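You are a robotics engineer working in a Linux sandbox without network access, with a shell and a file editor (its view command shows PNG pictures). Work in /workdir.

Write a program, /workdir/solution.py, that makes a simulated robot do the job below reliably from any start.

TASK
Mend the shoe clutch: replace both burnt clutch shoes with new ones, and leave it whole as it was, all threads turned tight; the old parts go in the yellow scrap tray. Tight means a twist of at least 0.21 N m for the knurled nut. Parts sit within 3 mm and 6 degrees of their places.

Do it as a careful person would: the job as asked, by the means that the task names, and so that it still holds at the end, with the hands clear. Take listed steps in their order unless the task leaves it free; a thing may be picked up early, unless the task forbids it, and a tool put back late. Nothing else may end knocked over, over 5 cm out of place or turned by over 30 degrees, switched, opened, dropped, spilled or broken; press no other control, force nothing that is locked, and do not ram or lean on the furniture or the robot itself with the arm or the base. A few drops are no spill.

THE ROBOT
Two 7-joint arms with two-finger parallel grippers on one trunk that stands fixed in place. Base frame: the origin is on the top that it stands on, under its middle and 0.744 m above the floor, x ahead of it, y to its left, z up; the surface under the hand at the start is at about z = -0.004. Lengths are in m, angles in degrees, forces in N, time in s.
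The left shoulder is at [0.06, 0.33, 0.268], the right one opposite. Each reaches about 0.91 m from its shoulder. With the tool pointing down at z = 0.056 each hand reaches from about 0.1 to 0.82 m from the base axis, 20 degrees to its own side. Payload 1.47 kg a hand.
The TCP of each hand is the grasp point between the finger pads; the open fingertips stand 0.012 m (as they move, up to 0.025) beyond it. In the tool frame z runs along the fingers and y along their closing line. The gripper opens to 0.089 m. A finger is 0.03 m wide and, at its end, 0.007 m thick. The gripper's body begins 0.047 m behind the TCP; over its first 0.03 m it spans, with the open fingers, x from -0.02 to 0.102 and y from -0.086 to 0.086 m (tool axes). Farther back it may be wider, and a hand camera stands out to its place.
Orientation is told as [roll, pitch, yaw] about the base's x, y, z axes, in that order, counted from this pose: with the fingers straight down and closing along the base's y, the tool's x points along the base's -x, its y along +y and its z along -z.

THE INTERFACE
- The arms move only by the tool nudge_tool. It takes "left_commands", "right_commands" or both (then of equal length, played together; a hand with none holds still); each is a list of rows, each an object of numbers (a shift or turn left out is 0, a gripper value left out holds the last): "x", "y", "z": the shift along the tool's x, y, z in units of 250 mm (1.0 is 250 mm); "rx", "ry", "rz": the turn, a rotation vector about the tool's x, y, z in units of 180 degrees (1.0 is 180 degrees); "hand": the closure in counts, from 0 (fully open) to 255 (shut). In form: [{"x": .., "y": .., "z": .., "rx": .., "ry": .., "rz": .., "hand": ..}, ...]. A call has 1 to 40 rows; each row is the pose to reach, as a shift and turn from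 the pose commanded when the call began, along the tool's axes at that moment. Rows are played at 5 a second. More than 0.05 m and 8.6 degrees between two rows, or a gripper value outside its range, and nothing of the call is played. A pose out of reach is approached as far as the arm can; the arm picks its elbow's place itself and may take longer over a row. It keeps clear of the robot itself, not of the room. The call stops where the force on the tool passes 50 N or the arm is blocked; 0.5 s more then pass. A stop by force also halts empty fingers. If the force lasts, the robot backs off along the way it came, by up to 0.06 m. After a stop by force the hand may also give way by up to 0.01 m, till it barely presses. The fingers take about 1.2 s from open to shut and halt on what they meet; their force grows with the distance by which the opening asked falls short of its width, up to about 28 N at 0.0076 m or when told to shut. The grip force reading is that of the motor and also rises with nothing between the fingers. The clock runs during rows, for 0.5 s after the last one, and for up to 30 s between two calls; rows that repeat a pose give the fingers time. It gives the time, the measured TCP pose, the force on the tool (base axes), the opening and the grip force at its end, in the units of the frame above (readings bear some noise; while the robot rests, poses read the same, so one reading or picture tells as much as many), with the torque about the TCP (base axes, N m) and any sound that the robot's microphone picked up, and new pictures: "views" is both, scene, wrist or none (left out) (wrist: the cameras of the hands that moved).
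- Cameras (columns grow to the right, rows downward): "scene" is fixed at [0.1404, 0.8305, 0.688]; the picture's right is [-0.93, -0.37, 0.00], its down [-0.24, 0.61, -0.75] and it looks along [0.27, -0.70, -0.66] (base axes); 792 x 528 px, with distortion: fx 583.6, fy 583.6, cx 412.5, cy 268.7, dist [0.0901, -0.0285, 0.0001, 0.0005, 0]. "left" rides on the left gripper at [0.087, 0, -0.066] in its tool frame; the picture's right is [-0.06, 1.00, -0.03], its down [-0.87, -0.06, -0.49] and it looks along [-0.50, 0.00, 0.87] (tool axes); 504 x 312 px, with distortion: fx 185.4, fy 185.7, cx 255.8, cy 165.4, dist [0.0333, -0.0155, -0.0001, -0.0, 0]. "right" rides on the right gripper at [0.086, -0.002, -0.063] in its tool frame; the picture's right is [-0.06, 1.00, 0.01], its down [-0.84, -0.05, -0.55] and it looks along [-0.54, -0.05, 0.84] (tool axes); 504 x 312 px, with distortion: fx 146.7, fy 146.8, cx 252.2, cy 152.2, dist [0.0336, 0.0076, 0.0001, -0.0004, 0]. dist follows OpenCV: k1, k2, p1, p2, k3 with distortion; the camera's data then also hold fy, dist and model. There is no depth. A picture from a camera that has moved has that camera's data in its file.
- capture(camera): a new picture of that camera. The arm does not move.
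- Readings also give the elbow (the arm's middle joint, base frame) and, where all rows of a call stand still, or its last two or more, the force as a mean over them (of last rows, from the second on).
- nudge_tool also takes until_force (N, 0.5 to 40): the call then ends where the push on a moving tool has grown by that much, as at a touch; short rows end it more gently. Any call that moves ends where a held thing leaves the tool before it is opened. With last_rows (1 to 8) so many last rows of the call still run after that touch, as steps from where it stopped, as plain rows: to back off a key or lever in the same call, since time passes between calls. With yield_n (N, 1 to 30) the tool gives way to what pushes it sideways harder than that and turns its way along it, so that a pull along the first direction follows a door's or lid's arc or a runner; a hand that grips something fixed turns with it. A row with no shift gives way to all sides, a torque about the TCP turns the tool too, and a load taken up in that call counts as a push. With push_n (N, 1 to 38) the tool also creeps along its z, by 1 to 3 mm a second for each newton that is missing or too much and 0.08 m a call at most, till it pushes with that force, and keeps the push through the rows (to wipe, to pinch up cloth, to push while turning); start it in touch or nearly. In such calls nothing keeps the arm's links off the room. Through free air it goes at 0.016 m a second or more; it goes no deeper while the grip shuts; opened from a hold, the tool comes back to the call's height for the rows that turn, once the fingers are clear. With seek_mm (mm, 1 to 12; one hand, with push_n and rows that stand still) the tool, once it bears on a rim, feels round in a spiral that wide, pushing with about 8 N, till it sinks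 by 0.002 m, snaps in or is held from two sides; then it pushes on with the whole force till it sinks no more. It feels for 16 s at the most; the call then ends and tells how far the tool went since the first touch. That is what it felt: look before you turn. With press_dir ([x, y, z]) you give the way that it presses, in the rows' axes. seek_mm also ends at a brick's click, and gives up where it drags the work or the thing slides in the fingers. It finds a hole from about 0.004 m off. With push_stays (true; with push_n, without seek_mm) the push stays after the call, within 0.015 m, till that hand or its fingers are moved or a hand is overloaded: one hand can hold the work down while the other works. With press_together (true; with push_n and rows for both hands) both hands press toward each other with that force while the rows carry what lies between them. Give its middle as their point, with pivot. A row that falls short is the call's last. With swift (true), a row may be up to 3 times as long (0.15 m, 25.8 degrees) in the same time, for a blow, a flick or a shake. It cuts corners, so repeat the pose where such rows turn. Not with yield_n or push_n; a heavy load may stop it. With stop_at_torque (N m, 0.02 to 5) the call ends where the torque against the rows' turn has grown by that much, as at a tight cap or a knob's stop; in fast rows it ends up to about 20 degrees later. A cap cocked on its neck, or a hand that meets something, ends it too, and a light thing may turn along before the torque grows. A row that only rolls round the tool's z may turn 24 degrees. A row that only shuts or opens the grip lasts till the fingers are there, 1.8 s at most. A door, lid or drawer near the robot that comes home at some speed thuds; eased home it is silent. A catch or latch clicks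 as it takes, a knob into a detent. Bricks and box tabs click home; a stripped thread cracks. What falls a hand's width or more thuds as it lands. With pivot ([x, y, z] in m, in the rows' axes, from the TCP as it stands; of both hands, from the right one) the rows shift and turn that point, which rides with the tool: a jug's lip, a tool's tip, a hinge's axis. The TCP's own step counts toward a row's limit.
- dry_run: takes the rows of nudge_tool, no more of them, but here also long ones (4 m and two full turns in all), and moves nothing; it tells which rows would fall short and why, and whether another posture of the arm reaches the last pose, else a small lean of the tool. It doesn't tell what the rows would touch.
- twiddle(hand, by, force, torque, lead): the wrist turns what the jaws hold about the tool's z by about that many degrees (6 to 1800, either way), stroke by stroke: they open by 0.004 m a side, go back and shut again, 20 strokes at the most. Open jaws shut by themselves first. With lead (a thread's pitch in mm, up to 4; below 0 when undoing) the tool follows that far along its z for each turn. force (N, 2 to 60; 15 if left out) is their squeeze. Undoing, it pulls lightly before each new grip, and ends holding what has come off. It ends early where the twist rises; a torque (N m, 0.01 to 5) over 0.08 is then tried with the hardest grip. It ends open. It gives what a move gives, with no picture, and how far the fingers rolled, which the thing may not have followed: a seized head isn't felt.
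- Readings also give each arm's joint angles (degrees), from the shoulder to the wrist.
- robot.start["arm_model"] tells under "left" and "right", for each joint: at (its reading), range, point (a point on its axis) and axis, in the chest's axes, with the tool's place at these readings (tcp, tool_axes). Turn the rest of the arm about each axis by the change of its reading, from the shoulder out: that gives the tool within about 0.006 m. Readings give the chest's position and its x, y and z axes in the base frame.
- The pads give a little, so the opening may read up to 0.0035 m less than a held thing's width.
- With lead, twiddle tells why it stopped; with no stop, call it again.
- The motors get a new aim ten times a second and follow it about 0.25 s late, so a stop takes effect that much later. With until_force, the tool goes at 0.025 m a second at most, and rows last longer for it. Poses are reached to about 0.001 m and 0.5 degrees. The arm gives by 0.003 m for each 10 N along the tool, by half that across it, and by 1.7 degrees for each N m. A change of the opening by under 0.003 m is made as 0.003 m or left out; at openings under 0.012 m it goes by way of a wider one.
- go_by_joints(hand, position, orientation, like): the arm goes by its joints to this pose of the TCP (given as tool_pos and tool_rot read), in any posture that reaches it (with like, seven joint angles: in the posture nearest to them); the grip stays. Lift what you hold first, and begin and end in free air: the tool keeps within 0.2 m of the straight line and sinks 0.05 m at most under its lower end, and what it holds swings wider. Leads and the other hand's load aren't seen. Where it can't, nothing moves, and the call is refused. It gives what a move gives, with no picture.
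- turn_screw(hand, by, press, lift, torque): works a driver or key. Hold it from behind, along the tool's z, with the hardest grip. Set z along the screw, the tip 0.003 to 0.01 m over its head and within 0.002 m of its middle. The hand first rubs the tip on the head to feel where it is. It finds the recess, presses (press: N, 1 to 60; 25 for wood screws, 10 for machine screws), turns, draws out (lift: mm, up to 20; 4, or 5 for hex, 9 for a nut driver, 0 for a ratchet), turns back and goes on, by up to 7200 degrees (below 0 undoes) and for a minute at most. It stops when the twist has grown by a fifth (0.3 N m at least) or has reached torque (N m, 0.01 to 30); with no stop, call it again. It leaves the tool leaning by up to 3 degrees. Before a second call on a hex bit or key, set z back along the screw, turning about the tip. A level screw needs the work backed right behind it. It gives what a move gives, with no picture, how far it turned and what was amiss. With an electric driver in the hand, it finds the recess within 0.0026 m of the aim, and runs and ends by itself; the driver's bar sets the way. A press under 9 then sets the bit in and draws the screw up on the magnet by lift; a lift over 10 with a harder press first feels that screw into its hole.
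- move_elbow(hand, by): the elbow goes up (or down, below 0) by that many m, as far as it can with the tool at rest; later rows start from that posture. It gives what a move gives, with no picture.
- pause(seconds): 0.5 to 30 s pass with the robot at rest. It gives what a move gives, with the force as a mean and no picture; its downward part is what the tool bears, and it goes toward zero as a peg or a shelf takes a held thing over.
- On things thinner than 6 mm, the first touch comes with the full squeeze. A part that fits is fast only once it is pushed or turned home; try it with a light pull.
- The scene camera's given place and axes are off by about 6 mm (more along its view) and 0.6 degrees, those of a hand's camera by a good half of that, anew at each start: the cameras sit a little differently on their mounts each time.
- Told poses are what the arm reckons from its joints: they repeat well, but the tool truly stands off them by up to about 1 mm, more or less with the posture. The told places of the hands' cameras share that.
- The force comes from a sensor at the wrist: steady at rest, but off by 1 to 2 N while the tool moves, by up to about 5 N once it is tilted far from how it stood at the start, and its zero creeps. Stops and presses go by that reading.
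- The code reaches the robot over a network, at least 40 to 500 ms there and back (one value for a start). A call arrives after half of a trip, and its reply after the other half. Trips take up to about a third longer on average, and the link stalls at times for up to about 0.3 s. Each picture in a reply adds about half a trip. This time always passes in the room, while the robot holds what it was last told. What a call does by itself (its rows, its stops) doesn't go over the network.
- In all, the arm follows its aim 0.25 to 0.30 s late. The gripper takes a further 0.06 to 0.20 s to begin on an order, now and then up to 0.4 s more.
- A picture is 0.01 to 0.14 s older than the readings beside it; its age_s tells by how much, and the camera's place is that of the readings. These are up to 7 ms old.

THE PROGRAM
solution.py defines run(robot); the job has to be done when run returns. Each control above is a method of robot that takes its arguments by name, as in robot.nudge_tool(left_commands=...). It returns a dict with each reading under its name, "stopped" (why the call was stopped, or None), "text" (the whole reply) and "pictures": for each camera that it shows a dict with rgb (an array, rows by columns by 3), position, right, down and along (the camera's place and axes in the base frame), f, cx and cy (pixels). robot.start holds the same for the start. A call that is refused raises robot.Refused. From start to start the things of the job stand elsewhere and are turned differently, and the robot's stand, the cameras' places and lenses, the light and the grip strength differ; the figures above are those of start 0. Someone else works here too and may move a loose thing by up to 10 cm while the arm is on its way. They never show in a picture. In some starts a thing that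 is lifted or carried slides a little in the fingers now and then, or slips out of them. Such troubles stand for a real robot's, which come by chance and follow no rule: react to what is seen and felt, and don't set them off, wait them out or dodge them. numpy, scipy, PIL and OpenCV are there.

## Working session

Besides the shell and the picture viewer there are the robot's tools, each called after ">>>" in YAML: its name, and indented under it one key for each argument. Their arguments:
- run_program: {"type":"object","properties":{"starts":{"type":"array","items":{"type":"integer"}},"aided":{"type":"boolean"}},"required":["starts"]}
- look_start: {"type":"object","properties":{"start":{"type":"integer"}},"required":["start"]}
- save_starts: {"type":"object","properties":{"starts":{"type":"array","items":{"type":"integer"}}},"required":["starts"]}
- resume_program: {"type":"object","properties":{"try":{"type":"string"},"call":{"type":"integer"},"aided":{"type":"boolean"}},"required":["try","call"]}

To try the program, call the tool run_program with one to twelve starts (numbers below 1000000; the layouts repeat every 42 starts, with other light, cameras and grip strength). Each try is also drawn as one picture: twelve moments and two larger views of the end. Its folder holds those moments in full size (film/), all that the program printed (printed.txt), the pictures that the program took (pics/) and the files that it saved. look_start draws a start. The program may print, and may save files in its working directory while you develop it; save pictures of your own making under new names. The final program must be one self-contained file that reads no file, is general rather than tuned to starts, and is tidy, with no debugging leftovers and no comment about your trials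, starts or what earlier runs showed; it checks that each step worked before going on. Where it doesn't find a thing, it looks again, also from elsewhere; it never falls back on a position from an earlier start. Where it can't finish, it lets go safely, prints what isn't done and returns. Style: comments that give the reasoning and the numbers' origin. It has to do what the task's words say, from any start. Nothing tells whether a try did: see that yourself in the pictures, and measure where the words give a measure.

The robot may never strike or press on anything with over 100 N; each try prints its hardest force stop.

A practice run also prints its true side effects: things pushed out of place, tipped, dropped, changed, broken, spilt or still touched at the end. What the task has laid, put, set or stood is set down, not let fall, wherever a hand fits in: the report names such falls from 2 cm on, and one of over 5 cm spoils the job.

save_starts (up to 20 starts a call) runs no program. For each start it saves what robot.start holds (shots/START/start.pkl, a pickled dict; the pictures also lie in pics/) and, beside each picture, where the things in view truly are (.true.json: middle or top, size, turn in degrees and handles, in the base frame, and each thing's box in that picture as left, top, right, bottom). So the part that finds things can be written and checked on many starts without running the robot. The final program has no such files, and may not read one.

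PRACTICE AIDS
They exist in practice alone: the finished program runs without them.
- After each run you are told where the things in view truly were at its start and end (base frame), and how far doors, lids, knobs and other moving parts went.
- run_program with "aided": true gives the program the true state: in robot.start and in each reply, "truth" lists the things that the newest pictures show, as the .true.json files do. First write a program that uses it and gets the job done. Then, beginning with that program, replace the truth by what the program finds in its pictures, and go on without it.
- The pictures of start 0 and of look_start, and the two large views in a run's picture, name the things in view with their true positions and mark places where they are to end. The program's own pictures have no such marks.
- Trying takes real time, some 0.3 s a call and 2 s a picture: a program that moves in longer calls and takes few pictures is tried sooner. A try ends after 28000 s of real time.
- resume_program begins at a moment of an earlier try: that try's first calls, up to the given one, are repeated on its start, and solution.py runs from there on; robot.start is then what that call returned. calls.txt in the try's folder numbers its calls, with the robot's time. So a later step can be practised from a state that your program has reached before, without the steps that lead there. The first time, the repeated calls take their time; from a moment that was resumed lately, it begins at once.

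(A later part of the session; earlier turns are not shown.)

>>> run_program:
  starts: [1096,1097,1098,1099,1100,1101,1102,1103,1104,1105,1106,1107]
  aided: false

```text
start 1096: the program ran to its end; ended at 937 s after 428 calls; force stops 0; side effects: none; picture: runs/042_start1096/film.png
truly, at the start (base frame, m): side plate middle [0.201, 0.256, 0.06], turned -78.0 degrees; clutch drum middle [0.201, 0.257, 0.059], turned -78.0 degrees; relined clutch shoe middle [0.099, 0.084, 0.009], turned 93.0 degrees; relined clutch shoe middle [0.335, 0.254, 0.009], turned 13.0 degrees; knurled nut middle [0.201, 0.257, 0.089], turned -78.0 degrees; burnt clutch shoe middle [0.224, 0.232, 0.043], turned -48.0 degrees; wheel hood middle [0.351, -0.155, 0.071], turned -122.0 degrees; leaflet middle [0.499, 0.317, 0.132], turned -70.0 degrees; yellow scrap tray middle [0.131, 0.536, 0.013], turned -73.0 degrees; peg holder middle [0.373, -0.234, 0.016], turned -122.0 degrees; tool rest middle [0.344, -0.281, 0.039], turned -122.0 degrees
truly, at the end (base frame, m): side plate middle [0.201, 0.257, 0.06], turned -78.0 degrees; clutch drum middle [0.201, 0.257, 0.059], turned -78.0 degrees; relined clutch shoe middle [0.212, 0.29, 0.043], turned 73.0 degrees; knurled nut middle [0.201, 0.257, 0.089], turned 2.0 degrees; burnt clutch shoe middle [0.106, 0.527, 0.013], turned 18.0 degrees; burnt clutch shoe middle [0.154, 0.543, 0.013], turned 17.0 degrees; yellow scrap tray top [0.131, 0.536, 0.003], turned -73.0 degrees; yellow scrap tray middle [0.131, 0.536, 0.013], turned -73.0 degrees; tool rest middle [0.344, -0.281, 0.039], turned -122.0 degrees; wheel hood middle [0.351, -0.155, 0.071], turned -122.0 degrees; peg holder middle [0.373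, -0.234, 0.016], turned -122.0 degrees
The nut took 0.36 N m.
The clutch is mended.

start 1097: the program ran to its end; ended at 771 s after 369 calls; force stops 0; side effects: none; picture: runs/042_start1097/film.png
truly, at the start (base frame, m): side plate middle [0.293, 0.115, 0.052], turned -99.0 degrees; clutch drum middle [0.293, 0.115, 0.051], turned -99.0 degrees; relined clutch shoe middle [0.119, -0.071, 0.002], turned -144.0 degrees; relined clutch shoe middle [0.213, -0.071, 0.002], turned 155.0 degrees; knurled nut middle [0.293, 0.115, 0.081], turned -99.0 degrees; burnt clutch shoe middle [0.314, 0.141, 0.036], turned 51.0 degrees; yellow scrap tray top [0.308, 0.399, -0.004], turned -114.0 degrees; leaflet middle [0.54, 0.121, 0.124], turned -100.0 degrees; yellow scrap tray middle [0.308, 0.399, 0.006], turned -114.0 degrees; wheel hood middle [0.219, -0.273, 0.063], turned -136.0 degrees
truly, at the end (base frame, m): side plate middle [0.293, 0.115, 0.052], turned -99.0 degrees; clutch drum middle [0.293, 0.115, 0.051], turned -100.0 degrees; relined clutch shoe middle [0.315, 0.142, 0.036], turned 52.0 degrees; knurled nut middle [0.293, 0.115, 0.081], turned -44.0 degrees; burnt clutch shoe middle [0.285, 0.41, 0.006], turned -24.0 degrees; burnt clutch shoe middle [0.332, 0.39, 0.006], turned 157.0 degrees; yellow scrap tray top [0.309, 0.399, -0.004], turned -114.0 degrees; yellow scrap tray middle [0.309, 0.399, 0.006], turned -114.0 degrees; leaflet middle [0.54, 0.121, 0.124], turned -100.0 degrees
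The nut took 0.28 N m.
The clutch is mended.

start 1098: the program ran to its end; ended at 818 s after 375 calls; force stops 0; side effects: none; picture: runs/042_start1098/film.png
truly, at the start (base frame, m): side plate middle [0.253, 0.218, 0.054], turned -86.0 degrees; clutch drum middle [0.253, 0.219, 0.052], turned -86.0 degrees; relined clutch shoe middle [0.382, 0.118, 0.003], turned -3.0 degrees; relined clutch shoe middle [0.27, 0.025, 0.003], turned -152.0 degrees; relined clutch shoe middle [0.218, 0.216, 0.037], turned -176.0 degrees; knurled nut middle [0.253, 0.219, 0.083], turned -86.0 degrees; burnt clutch shoe middle [0.272, 0.191, 0.037], turned -56.0 degrees; yellow scrap tray top [0.199, 0.511, -0.003], turned -75.0 degrees; leaflet middle [0.559, 0.135, 0.126], turned -93.0 degrees; yellow scrap tray middle [0.199, 0.511, 0.007], turned -75.0 degrees; wheel hood middle [0.315, -0.225, 0.065], turned -72.0 degrees
truly, at the end (base frame, m): side plate middle [0.253, 0.218, 0.054], turned -86.0 degrees; clutch drum middle [0.253, 0.219, 0.052], turned -86.0 degrees; knurled nut middle [0.253, 0.219, 0.083], turned -5.0 degrees; burnt clutch shoe middle [0.218, 0.518, 0.007], turned 16.0 degrees; burnt clutch shoe middle [0.172, 0.504, 0.007], turned 16.0 degrees; yellow scrap tray top [0.199, 0.511, -0.003], turned -75.0 degrees; yellow scrap tray middle [0.199, 0.511, 0.007], turned -75.0 degrees; tool rest middle [0.408, -0.31, 0.033], turned -72.0 degrees; wheel hood middle [0.315, -0.225, 0.065], turned -72.0 degrees; peg holder middle [0.391, -0.258, 0.01], turned -72.0 degrees
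The nut took 0.36 N m.
The clutch is mended.

start 1099: the program ran to its end; ended at 826 s after 362 calls; force stops 0; side effects: none; picture: runs/042_start1099/film.png
truly, at the start (base frame, m): side plate middle [0.283, 0.165, 0.06], turned -146.0 degrees; clutch drum middle [0.284, 0.164, 0.059], turned -146.0 degrees; relined clutch shoe middle [0.16, 0.05, 0.01], turned 143.0 degrees; relined clutch shoe middle [0.105, 0.173, 0.01], turned -63.0 degrees; relined clutch shoe middle [0.264, 0.193, 0.044], turned 124.0 degrees; knurled nut middle [0.284, 0.164, 0.089], turned -146.0 degrees; burnt clutch shoe middle [0.317, 0.167, 0.044], turned 4.0 degrees; yellow scrap tray top [0.538, 0.343, 0.004], turned -157.0 degrees; leaflet middle [0.389, -0.006, 0.132], turned -139.0 degrees; yellow scrap tray middle [0.538, 0.343, 0.014], turned -157.0 degrees
truly, at the end (base frame, m): side plate middle [0.283, 0.165, 0.06], turned -146.0 degrees; clutch drum middle [0.284, 0.164, 0.059], turned -147.0 degrees; knurled nut middle [0.284, 0.164, 0.089], turned -98.0 degrees; burnt clutch shoe middle [0.549, 0.324, 0.014], turned -66.0 degrees; burnt clutch shoe middle [0.53, 0.365, 0.014], turned -67.0 degrees; yellow scrap tray top [0.538, 0.343, 0.004], turned -157.0 degrees; yellow scrap tray middle [0.538, 0.343, 0.014], turned -157.0 degrees; leaflet middle [0.389, -0.006, 0.132], turned -139.0 degrees
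The nut took 0.37 N m.
The clutch is mended.

start 1100: the program ran to its end; ended at 934 s after 378 calls; force stops 0; side effects: none; picture: runs/042_start1100/film.png
truly, at the start (base frame, m): side plate middle [0.257, 0.199, 0.054], turned -135.0 degrees; clutch drum middle [0.258, 0.199, 0.052], turned -135.0 degrees; relined clutch shoe middle [0.193, 0.113, 0.003], turned -80.0 degrees; relined clutch shoe middle [0.167, 0.235, 0.003], turned -30.0 degrees; relined clutch shoe middle [0.233, 0.224, 0.037], turned 135.0 degrees; knurled nut middle [0.258, 0.199, 0.083], turned -135.0 degrees; yellow scrap tray top [0.441, 0.405, -0.003], turned -144.0 degrees; leaflet middle [0.333, -0.018, 0.126], turned -144.0 degrees; yellow scrap tray middle [0.441, 0.405, 0.007], turned -144.0 degrees
truly, at the end (base frame, m): side plate middle [0.257, 0.2, 0.054], turned -135.0 degrees; clutch drum middle [0.258, 0.2, 0.052], turned -135.0 degrees; relined clutch shoe middle [0.248, 0.165, 0.037], turned -105.0 degrees; knurled nut middle [0.258, 0.199, 0.083], turned -30.0 degrees; burnt clutch shoe middle [0.458, 0.389, 0.007], turned -53.0 degrees; burnt clutch shoe middle [0.425, 0.428, 0.007], turned -54.0 degrees; yellow scrap tray top [0.441, 0.405, -0.003], turned -144.0 degrees; yellow scrap tray middle [0.441, 0.405, 0.007], turned -144.0 degrees; leaflet middle [0.333, -0.018, 0.126], turned -144.0 degrees
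The nut took 0.36 N m.
The clutch is mended.

start 1101: the program ran to its end; ended at 912 s after 400 calls; force stops 0; side effects: none; picture: runs/042_start1101/film.png
truly, at the start (base frame, m): side plate middle [0.256, 0.144, 0.053], turned -80.0 degrees; clutch drum middle [0.256, 0.144, 0.052], turned -80.0 degrees; relined clutch shoe middle [0.369, -0.139, 0.002], turned 152.0 degrees; knurled nut middle [0.256, 0.144, 0.082], turned -80.0 degrees; burnt clutch shoe middle [0.268, 0.176, 0.036], turned 70.0 degrees; yellow scrap tray top [0.221, 0.436, -0.004], turned -64.0 degrees; leaflet middle [0.503, 0.295, 0.125], turned -84.0 degrees; yellow scrap tray middle [0.221, 0.436, 0.006], turned -64.0 degrees; wheel hood middle [0.374, -0.295, 0.064], turned -85.0 degrees
truly, at the end (base frame, m): side plate middle [0.256, 0.144, 0.053], turned -80.0 degrees; clutch drum middle [0.257, 0.145, 0.052], turned -80.0 degrees; relined clutch shoe middle [0.222, 0.138, 0.036], turned -170.0 degrees; knurled nut middle [0.256, 0.144, 0.082], turned 32.0 degrees; burnt clutch shoe middle [0.199, 0.425, 0.006], turned 24.0 degrees; burnt clutch shoe middle [0.243, 0.45, 0.006], turned 26.0 degrees; yellow scrap tray top [0.221, 0.436, -0.004], turned -64.0 degrees; yellow scrap tray middle [0.221, 0.436, 0.006], turned -64.0 degrees; leaflet middle [0.503, 0.295, 0.125], turned -84.0 degrees
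Note: the nut slipped out of the fingers; looking for it.
The nut took 0.32 N m.
The clutch is mended.

start 1102: the program ran to its end; ended at 985 s after 440 calls; force stops 0; side effects: none; picture: runs/042_start1102/film.png
truly, at the start (base frame, m): side plate middle [0.264, 0.315, 0.054], turned -94.0 degrees; clutch drum middle [0.265, 0.316, 0.053], turned -94.0 degrees; relined clutch shoe middle [0.289, -0.049, 0.004], turned 51.0 degrees; relined clutch shoe middle [0.181, 0.071, 0.004], turned -63.0 degrees; relined clutch shoe middle [0.23, 0.318, 0.038], turned 176.0 degrees; knurled nut middle [0.265, 0.316, 0.083], turned -94.0 degrees; burnt clutch shoe middle [0.279, 0.285, 0.038], turned -64.0 degrees; yellow scrap tray top [0.276, 0.636, -0.002], turned -107.0 degrees; leaflet middle [0.453, 0.257, 0.127], turned -97.0 degrees; wheel hood middle [0.163, -0.147, 0.066], turned -87.0 degrees; yellow scrap tray middle [0.276, 0.636, 0.008], turned -107.0 degrees
truly, at the end (base frame, m): side plate middle [0.264, 0.316, 0.054], turned -95.0 degrees; clutch drum middle [0.264, 0.316, 0.053], turned -94.0 degrees; relined clutch shoe middle [0.285, 0.345, 0.038], turned 56.0 degrees; knurled nut middle [0.265, 0.316, 0.083], turned 22.0 degrees; burnt clutch shoe middle [0.302, 0.63, 0.008], turned 163.0 degrees; burnt clutch shoe middle [0.255, 0.645, 0.008], turned 163.0 degrees; yellow scrap tray top [0.276, 0.636, -0.002], turned -107.0 degrees; yellow scrap tray middle [0.276, 0.636, 0.008], turned -107.0 degrees; leaflet middle [0.521, -0.555, 0.127], turned -94.0 degrees; tool rest middle [0.23, -0.253, 0.033], turned -87.0 degrees; leaflet middle [0.453, 0.257, 0.127], turned -97.0 degrees
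Note: the side plate slipped out of the fingers; looking for it.
Note: the drum slipped out of the fingers; looking for it.
The nut took 0.35 N m.
The clutch is mended.

start 1103: the program ran to its end; ended at 856 s after 376 calls; force stops 0; side effects: none; picture: runs/042_start1103/film.png
truly, at the start (base frame, m): side plate middle [0.298, 0.149, 0.052], turned -100.0 degrees; clutch drum middle [0.298, 0.149, 0.051], turned -100.0 degrees; relined clutch shoe middle [0.227, -0.042, 0.001], turned 21.0 degrees; relined clutch shoe middle [0.149, -0.156, 0.001], turned 120.0 degrees; knurled nut middle [0.298, 0.149, 0.081], turned -100.0 degrees; burnt clutch shoe middle [0.32, 0.175, 0.035], turned 50.0 degrees; yellow scrap tray top [0.354, 0.435, -0.005], turned -81.0 degrees; leaflet middle [0.525, 0.148, 0.124], turned -111.0 degrees; yellow scrap tray middle [0.354, 0.435, 0.005], turned -81.0 degrees; wheel hood middle [0.257, -0.239, 0.063], turned -103.0 degrees
truly, at the end (base frame, m): side plate middle [0.298, 0.15, 0.052], turned -99.0 degrees; clutch drum middle [0.299, 0.149, 0.051], turned -99.0 degrees; knurled nut middle [0.298, 0.149, 0.081], turned -9.0 degrees; burnt clutch shoe middle [0.377, 0.439, 0.005], turned -171.0 degrees; burnt clutch shoe middle [0.331, 0.433, 0.005], turned -171.0 degrees; yellow scrap tray top [0.354, 0.435, -0.005], turned -81.0 degrees; yellow scrap tray middle [0.354, 0.435, 0.005], turned -81.0 degrees; leaflet middle [0.525, 0.148, 0.124], turned -111.0 degrees; tool rest middle [0.293, -0.36, 0.031], turned -103.0 degrees; wheel hood middle [0.257, -0.239, 0.063], turned -103.0 degrees; peg holder middle [0.305, -0.306, 0.008], turned -103.0 degrees
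The nut took 0.34 N m.
The clutch is mended.

start 1104: the program ran to its end; ended at 839 s after 390 calls; force stops 0; side effects: none; picture: runs/042_start1104/film.png
truly, at the start (base frame, m): side plate middle [0.218, 0.22, 0.055], turned -81.0 degrees; clutch drum middle [0.218, 0.221, 0.054], turned -81.0 degrees; relined clutch shoe middle [0.082, 0.142, 0.004], turned 153.0 degrees; relined clutch shoe middle [0.253, 0.008, 0.004], turned 69.0 degrees; knurled nut middle [0.218, 0.221, 0.084], turned -81.0 degrees; yellow scrap tray top [0.177, 0.497, -0.002], turned -84.0 degrees; leaflet middle [0.526, 0.3, 0.127], turned -78.0 degrees; yellow scrap tray middle [0.177, 0.497, 0.008], turned -84.0 degrees; wheel hood middle [0.305, -0.239, 0.066], turned -80.0 degrees
truly, at the end (base frame, m): side plate middle [0.218, 0.221, 0.055], turned -81.0 degrees; clutch drum middle [0.218, 0.221, 0.054], turned -83.0 degrees; relined clutch shoe middle [0.231, 0.254, 0.038], turned 70.0 degrees; knurled nut middle [0.218, 0.221, 0.084], turned -55.0 degrees; burnt clutch shoe middle [0.199, 0.499, 0.008], turned 5.0 degrees; burnt clutch shoe middle [0.153, 0.494, 0.008], turned 6.0 degrees; yellow scrap tray top [0.177, 0.497, -0.002], turned -84.0 degrees; yellow scrap tray middle [0.177, 0.497, 0.008], turned -84.0 degrees; tool rest middle [0.385, -0.336, 0.034], turned -80.0 degrees; wheel hood middle [0.305, -0.239, 0.066], turned -80.0 degrees; peg holder middle [0.375, -0.282, 0.011], turned -80.0 degrees
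The nut took 0.37 N m.
The clutch is mended.

start 1105: the program ran to its end; ended at 862 s after 376 calls; force stops 0; side effects: none; picture: runs/042_start1105/film.png
truly, at the start (base frame, m): side plate middle [0.221, -0.002, 0.056], turned -104.0 degrees; clutch drum middle [0.221, -0.002, 0.055], turned -104.0 degrees; relined clutch shoe middle [0.329, 0.083, 0.006], turned 13.0 degrees; relined clutch shoe middle [0.185, -0.288, 0.006], turned 98.0 degrees; knurled nut middle [0.221, -0.002, 0.085], turned -104.0 degrees; burnt clutch shoe middle [0.23, -0.034, 0.04], turned -74.0 degrees; burnt clutch shoe middle [0.245, 0.022, 0.04], turned 46.0 degrees; yellow scrap tray top [0.27, 0.275, 0.0], turned -85.0 degrees; leaflet middle [0.477, -0.153, 0.128], turned -102.0 degrees; yellow scrap tray middle [0.27, 0.275, 0.01], turned -85.0 degrees
truly, at the end (base frame, m): side plate middle [0.221, -0.001, 0.056], turned -105.0 degrees; clutch drum middle [0.221, -0.001, 0.055], turned -105.0 degrees; relined clutch shoe middle [0.246, 0.024, 0.04], turned 46.0 degrees; relined clutch shoe middle [0.231, -0.035, 0.04], turned -75.0 degrees; knurled nut middle [0.221, -0.002, 0.085], turned -82.0 degrees; burnt clutch shoe middle [0.293, 0.278, 0.01], turned 5.0 degrees; burnt clutch shoe middle [0.245, 0.273, 0.01], turned 5.0 degrees; yellow scrap tray top [0.27, 0.275, 0.0], turned -85.0 degrees; yellow scrap tray middle [0.27, 0.275, 0.01], turned -85.0 degrees; leaflet middle [0.319, -0.904, 0.128], turned -104.0 degrees; wheel flange middle [-0.053, -0.971, 0.029], turned 166.0 degrees; tool rest middle [0.142, -0.584, 0.035], turned -110.0 degrees
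The nut took 0.30 N m.
The clutch is mended.

start 1106: the program ran to its end; ended at 911 s after 378 calls; force stops 0; side effects: none; picture: runs/042_start1106/film.png
truly, at the start (base frame, m): side plate middle [0.267, 0.199, 0.051], turned -92.0 degrees; clutch drum middle [0.268, 0.199, 0.05], turned -92.0 degrees; relined clutch shoe middle [0.321, -0.012, 0.0], turned 172.0 degrees; relined clutch shoe middle [0.429, 0.205, 0.0], turned -160.0 degrees; knurled nut middle [0.268, 0.199, 0.08], turned -92.0 degrees; burnt clutch shoe middle [0.286, 0.228, 0.034], turned 58.0 degrees; yellow scrap tray top [0.263, 0.48, -0.006], turned -104.0 degrees; leaflet middle [0.567, 0.114, 0.123], turned -92.0 degrees; yellow scrap tray middle [0.263, 0.48, 0.004], turned -104.0 degrees; wheel hood middle [0.265, -0.257, 0.062], turned -104.0 degrees
truly, at the end (base frame, m): side plate middle [0.268, 0.2, 0.051], turned -92.0 degrees; clutch drum middle [0.268, 0.2, 0.05], turned -92.0 degrees; relined clutch shoe middle [0.284, 0.169, 0.034], turned -62.0 degrees; knurled nut middle [0.268, 0.199, 0.08], turned -69.0 degrees; burnt clutch shoe middle [0.238, 0.485, 0.004], turned -15.0 degrees; burnt clutch shoe middle [0.288, 0.474, 0.004], turned 165.0 degrees; yellow scrap tray top [0.263, 0.48, -0.006], turned -104.0 degrees; yellow scrap tray middle [0.263, 0.48, 0.004], turned -104.0 degrees; tool rest middle [0.297, -0.379, 0.03], turned -104.0 degrees; wheel hood middle [0.265, -0.257, 0.062], turned -104.0 degrees; peg holder middle [0.311, -0.326, 0.007], turned -104.0 degrees; leaflet middle [0.567, 0.114, 0.123], turned -92.0 degrees; leaflet middle [0.55, -0.663, 0.123], turned -92.0 degrees
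The nut took 0.30 N m.
The clutch is mended.

start 1107: the program ran to its end; ended at 780 s after 367 calls; force stops 0; side effects: none; picture: runs/042_start1107/film.png
truly, at the start (base frame, m): side plate middle [0.266, 0.162, 0.053], turned -89.0 degrees; clutch drum middle [0.266, 0.162, 0.051], turned -89.0 degrees; relined clutch shoe middle [0.128, 0.029, 0.002], turned -127.0 degrees; relined clutch shoe middle [0.223, -0.005, 0.002], turned -30.0 degrees; relined clutch shoe middle [0.231, 0.162, 0.036], turned -179.0 degrees; knurled nut middle [0.266, 0.162, 0.082], turned -89.0 degrees; burnt clutch shoe middle [0.283, 0.191, 0.036], turned 61.0 degrees; yellow scrap tray top [0.249, 0.45, -0.004], turned -80.0 degrees; yellow scrap tray middle [0.249, 0.45, 0.006], turned -80.0 degrees; leaflet middle [0.552, 0.293, 0.125], turned -81.0 degrees; wheel hood middle [0.286, -0.288, 0.064], turned -61.0 degrees; peg holder middle [0.367, -0.307, 0.009], turned -61.0 degrees
truly, at the end (base frame, m): side plate middle [0.265, 0.162, 0.053], turned -89.0 degrees; clutch drum middle [0.266, 0.163, 0.051], turned -90.0 degrees; relined clutch shoe middle [0.283, 0.193, 0.036], turned 61.0 degrees; relined clutch shoe middle [0.231, 0.162, 0.036], turned -179.0 degrees; knurled nut middle [0.266, 0.162, 0.082], turned 21.0 degrees; burnt clutch shoe middle [0.223, 0.445, 0.006], turned 10.0 degrees; burnt clutch shoe middle [0.269, 0.456, 0.006], turned 10.0 degrees; yellow scrap tray top [0.249, 0.45, -0.004], turned -80.0 degrees; yellow scrap tray middle [0.249, 0.45, 0.006], turned -80.0 degrees; leaflet middle [0.552, 0.293, 0.125], turned -81.0 degrees
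The nut took 0.37 N m.
The clutch is mended.
```

View /workdir/runs/042_start1102/film.png

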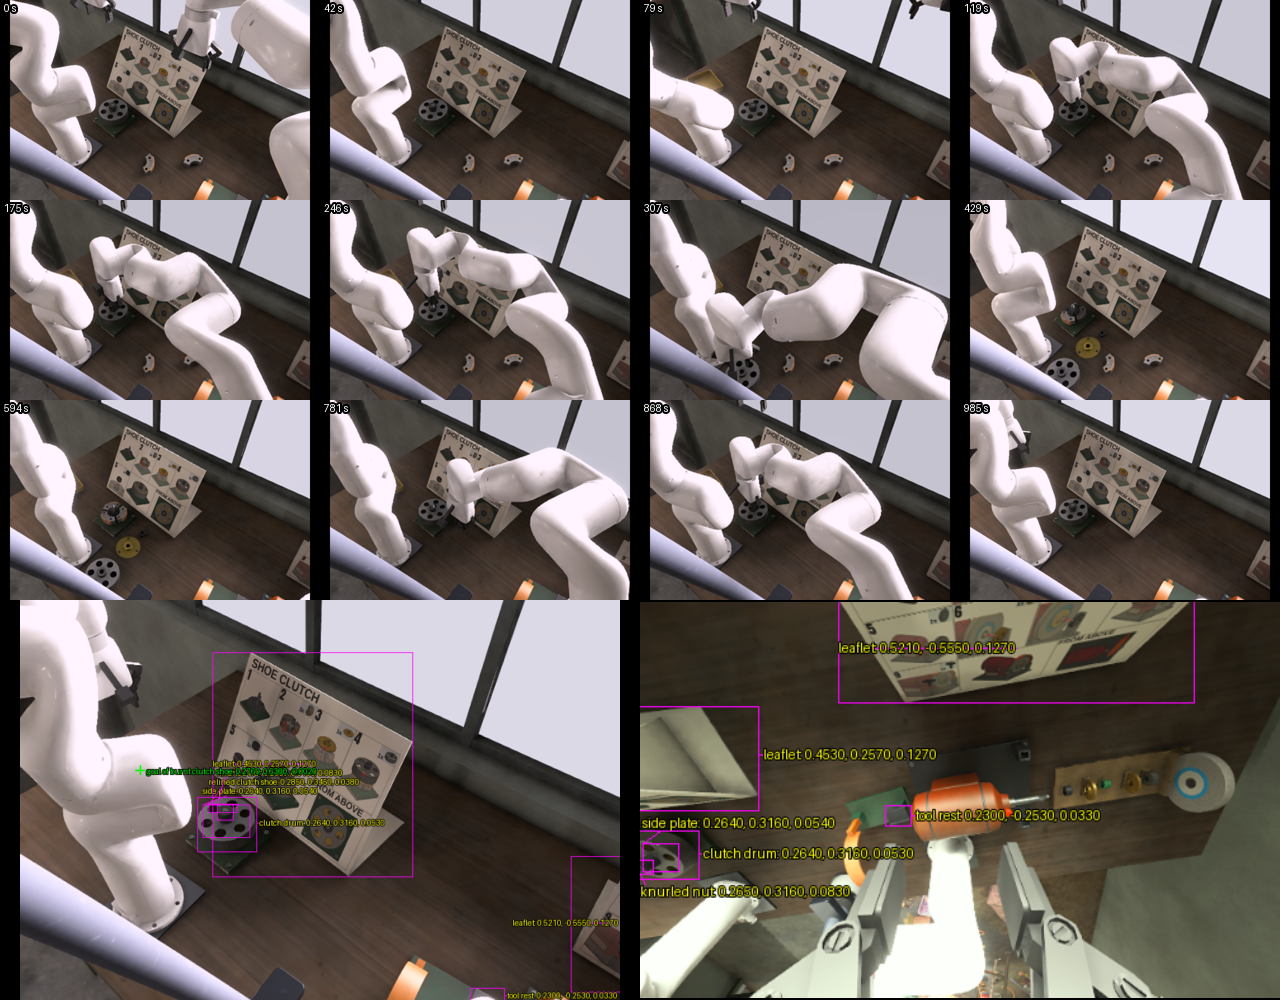

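```bash
cd /workdir; cmp solution.py dev/final_041.py && cmp solution.py runs/042_start1107/solution.py && cmp solution.py runs/041_start1084/solution.py && echo same; grep -h "nut took" runs/04[12]_*/printed.txt | sort | sed -n '1p;$p'; grep -c "is mended" runs/04[12]_*/printed.txt | grep -c ":1"; grep "slipped\|Stopped" runs/04[12]_*/printed.txt | cut -c1-110
```

```text
same
The nut took 0.28 N m.
The nut took 0.39 N m.
23
runs/041_start1090/printed.txt:Note: the drum slipped out of the fingers; looking for it.
runs/041_start1090/printed.txt:Note: the burnt shoe slipped out of the fingers; looking for it.
runs/041_start1094/printed.txt:Stopped: the tray is out of reach. Not done: find the parts, undo the nut, take
runs/042_start1101/printed.txt:Note: the nut slipped out of the fingers; looking for it.
runs/042_start1102/printed.txt:Note: the side plate slipped out of the fingers; looking for it.
runs/042_start1102/printed.txt:Note: the drum slipped out of the fingers; looking for it.
```

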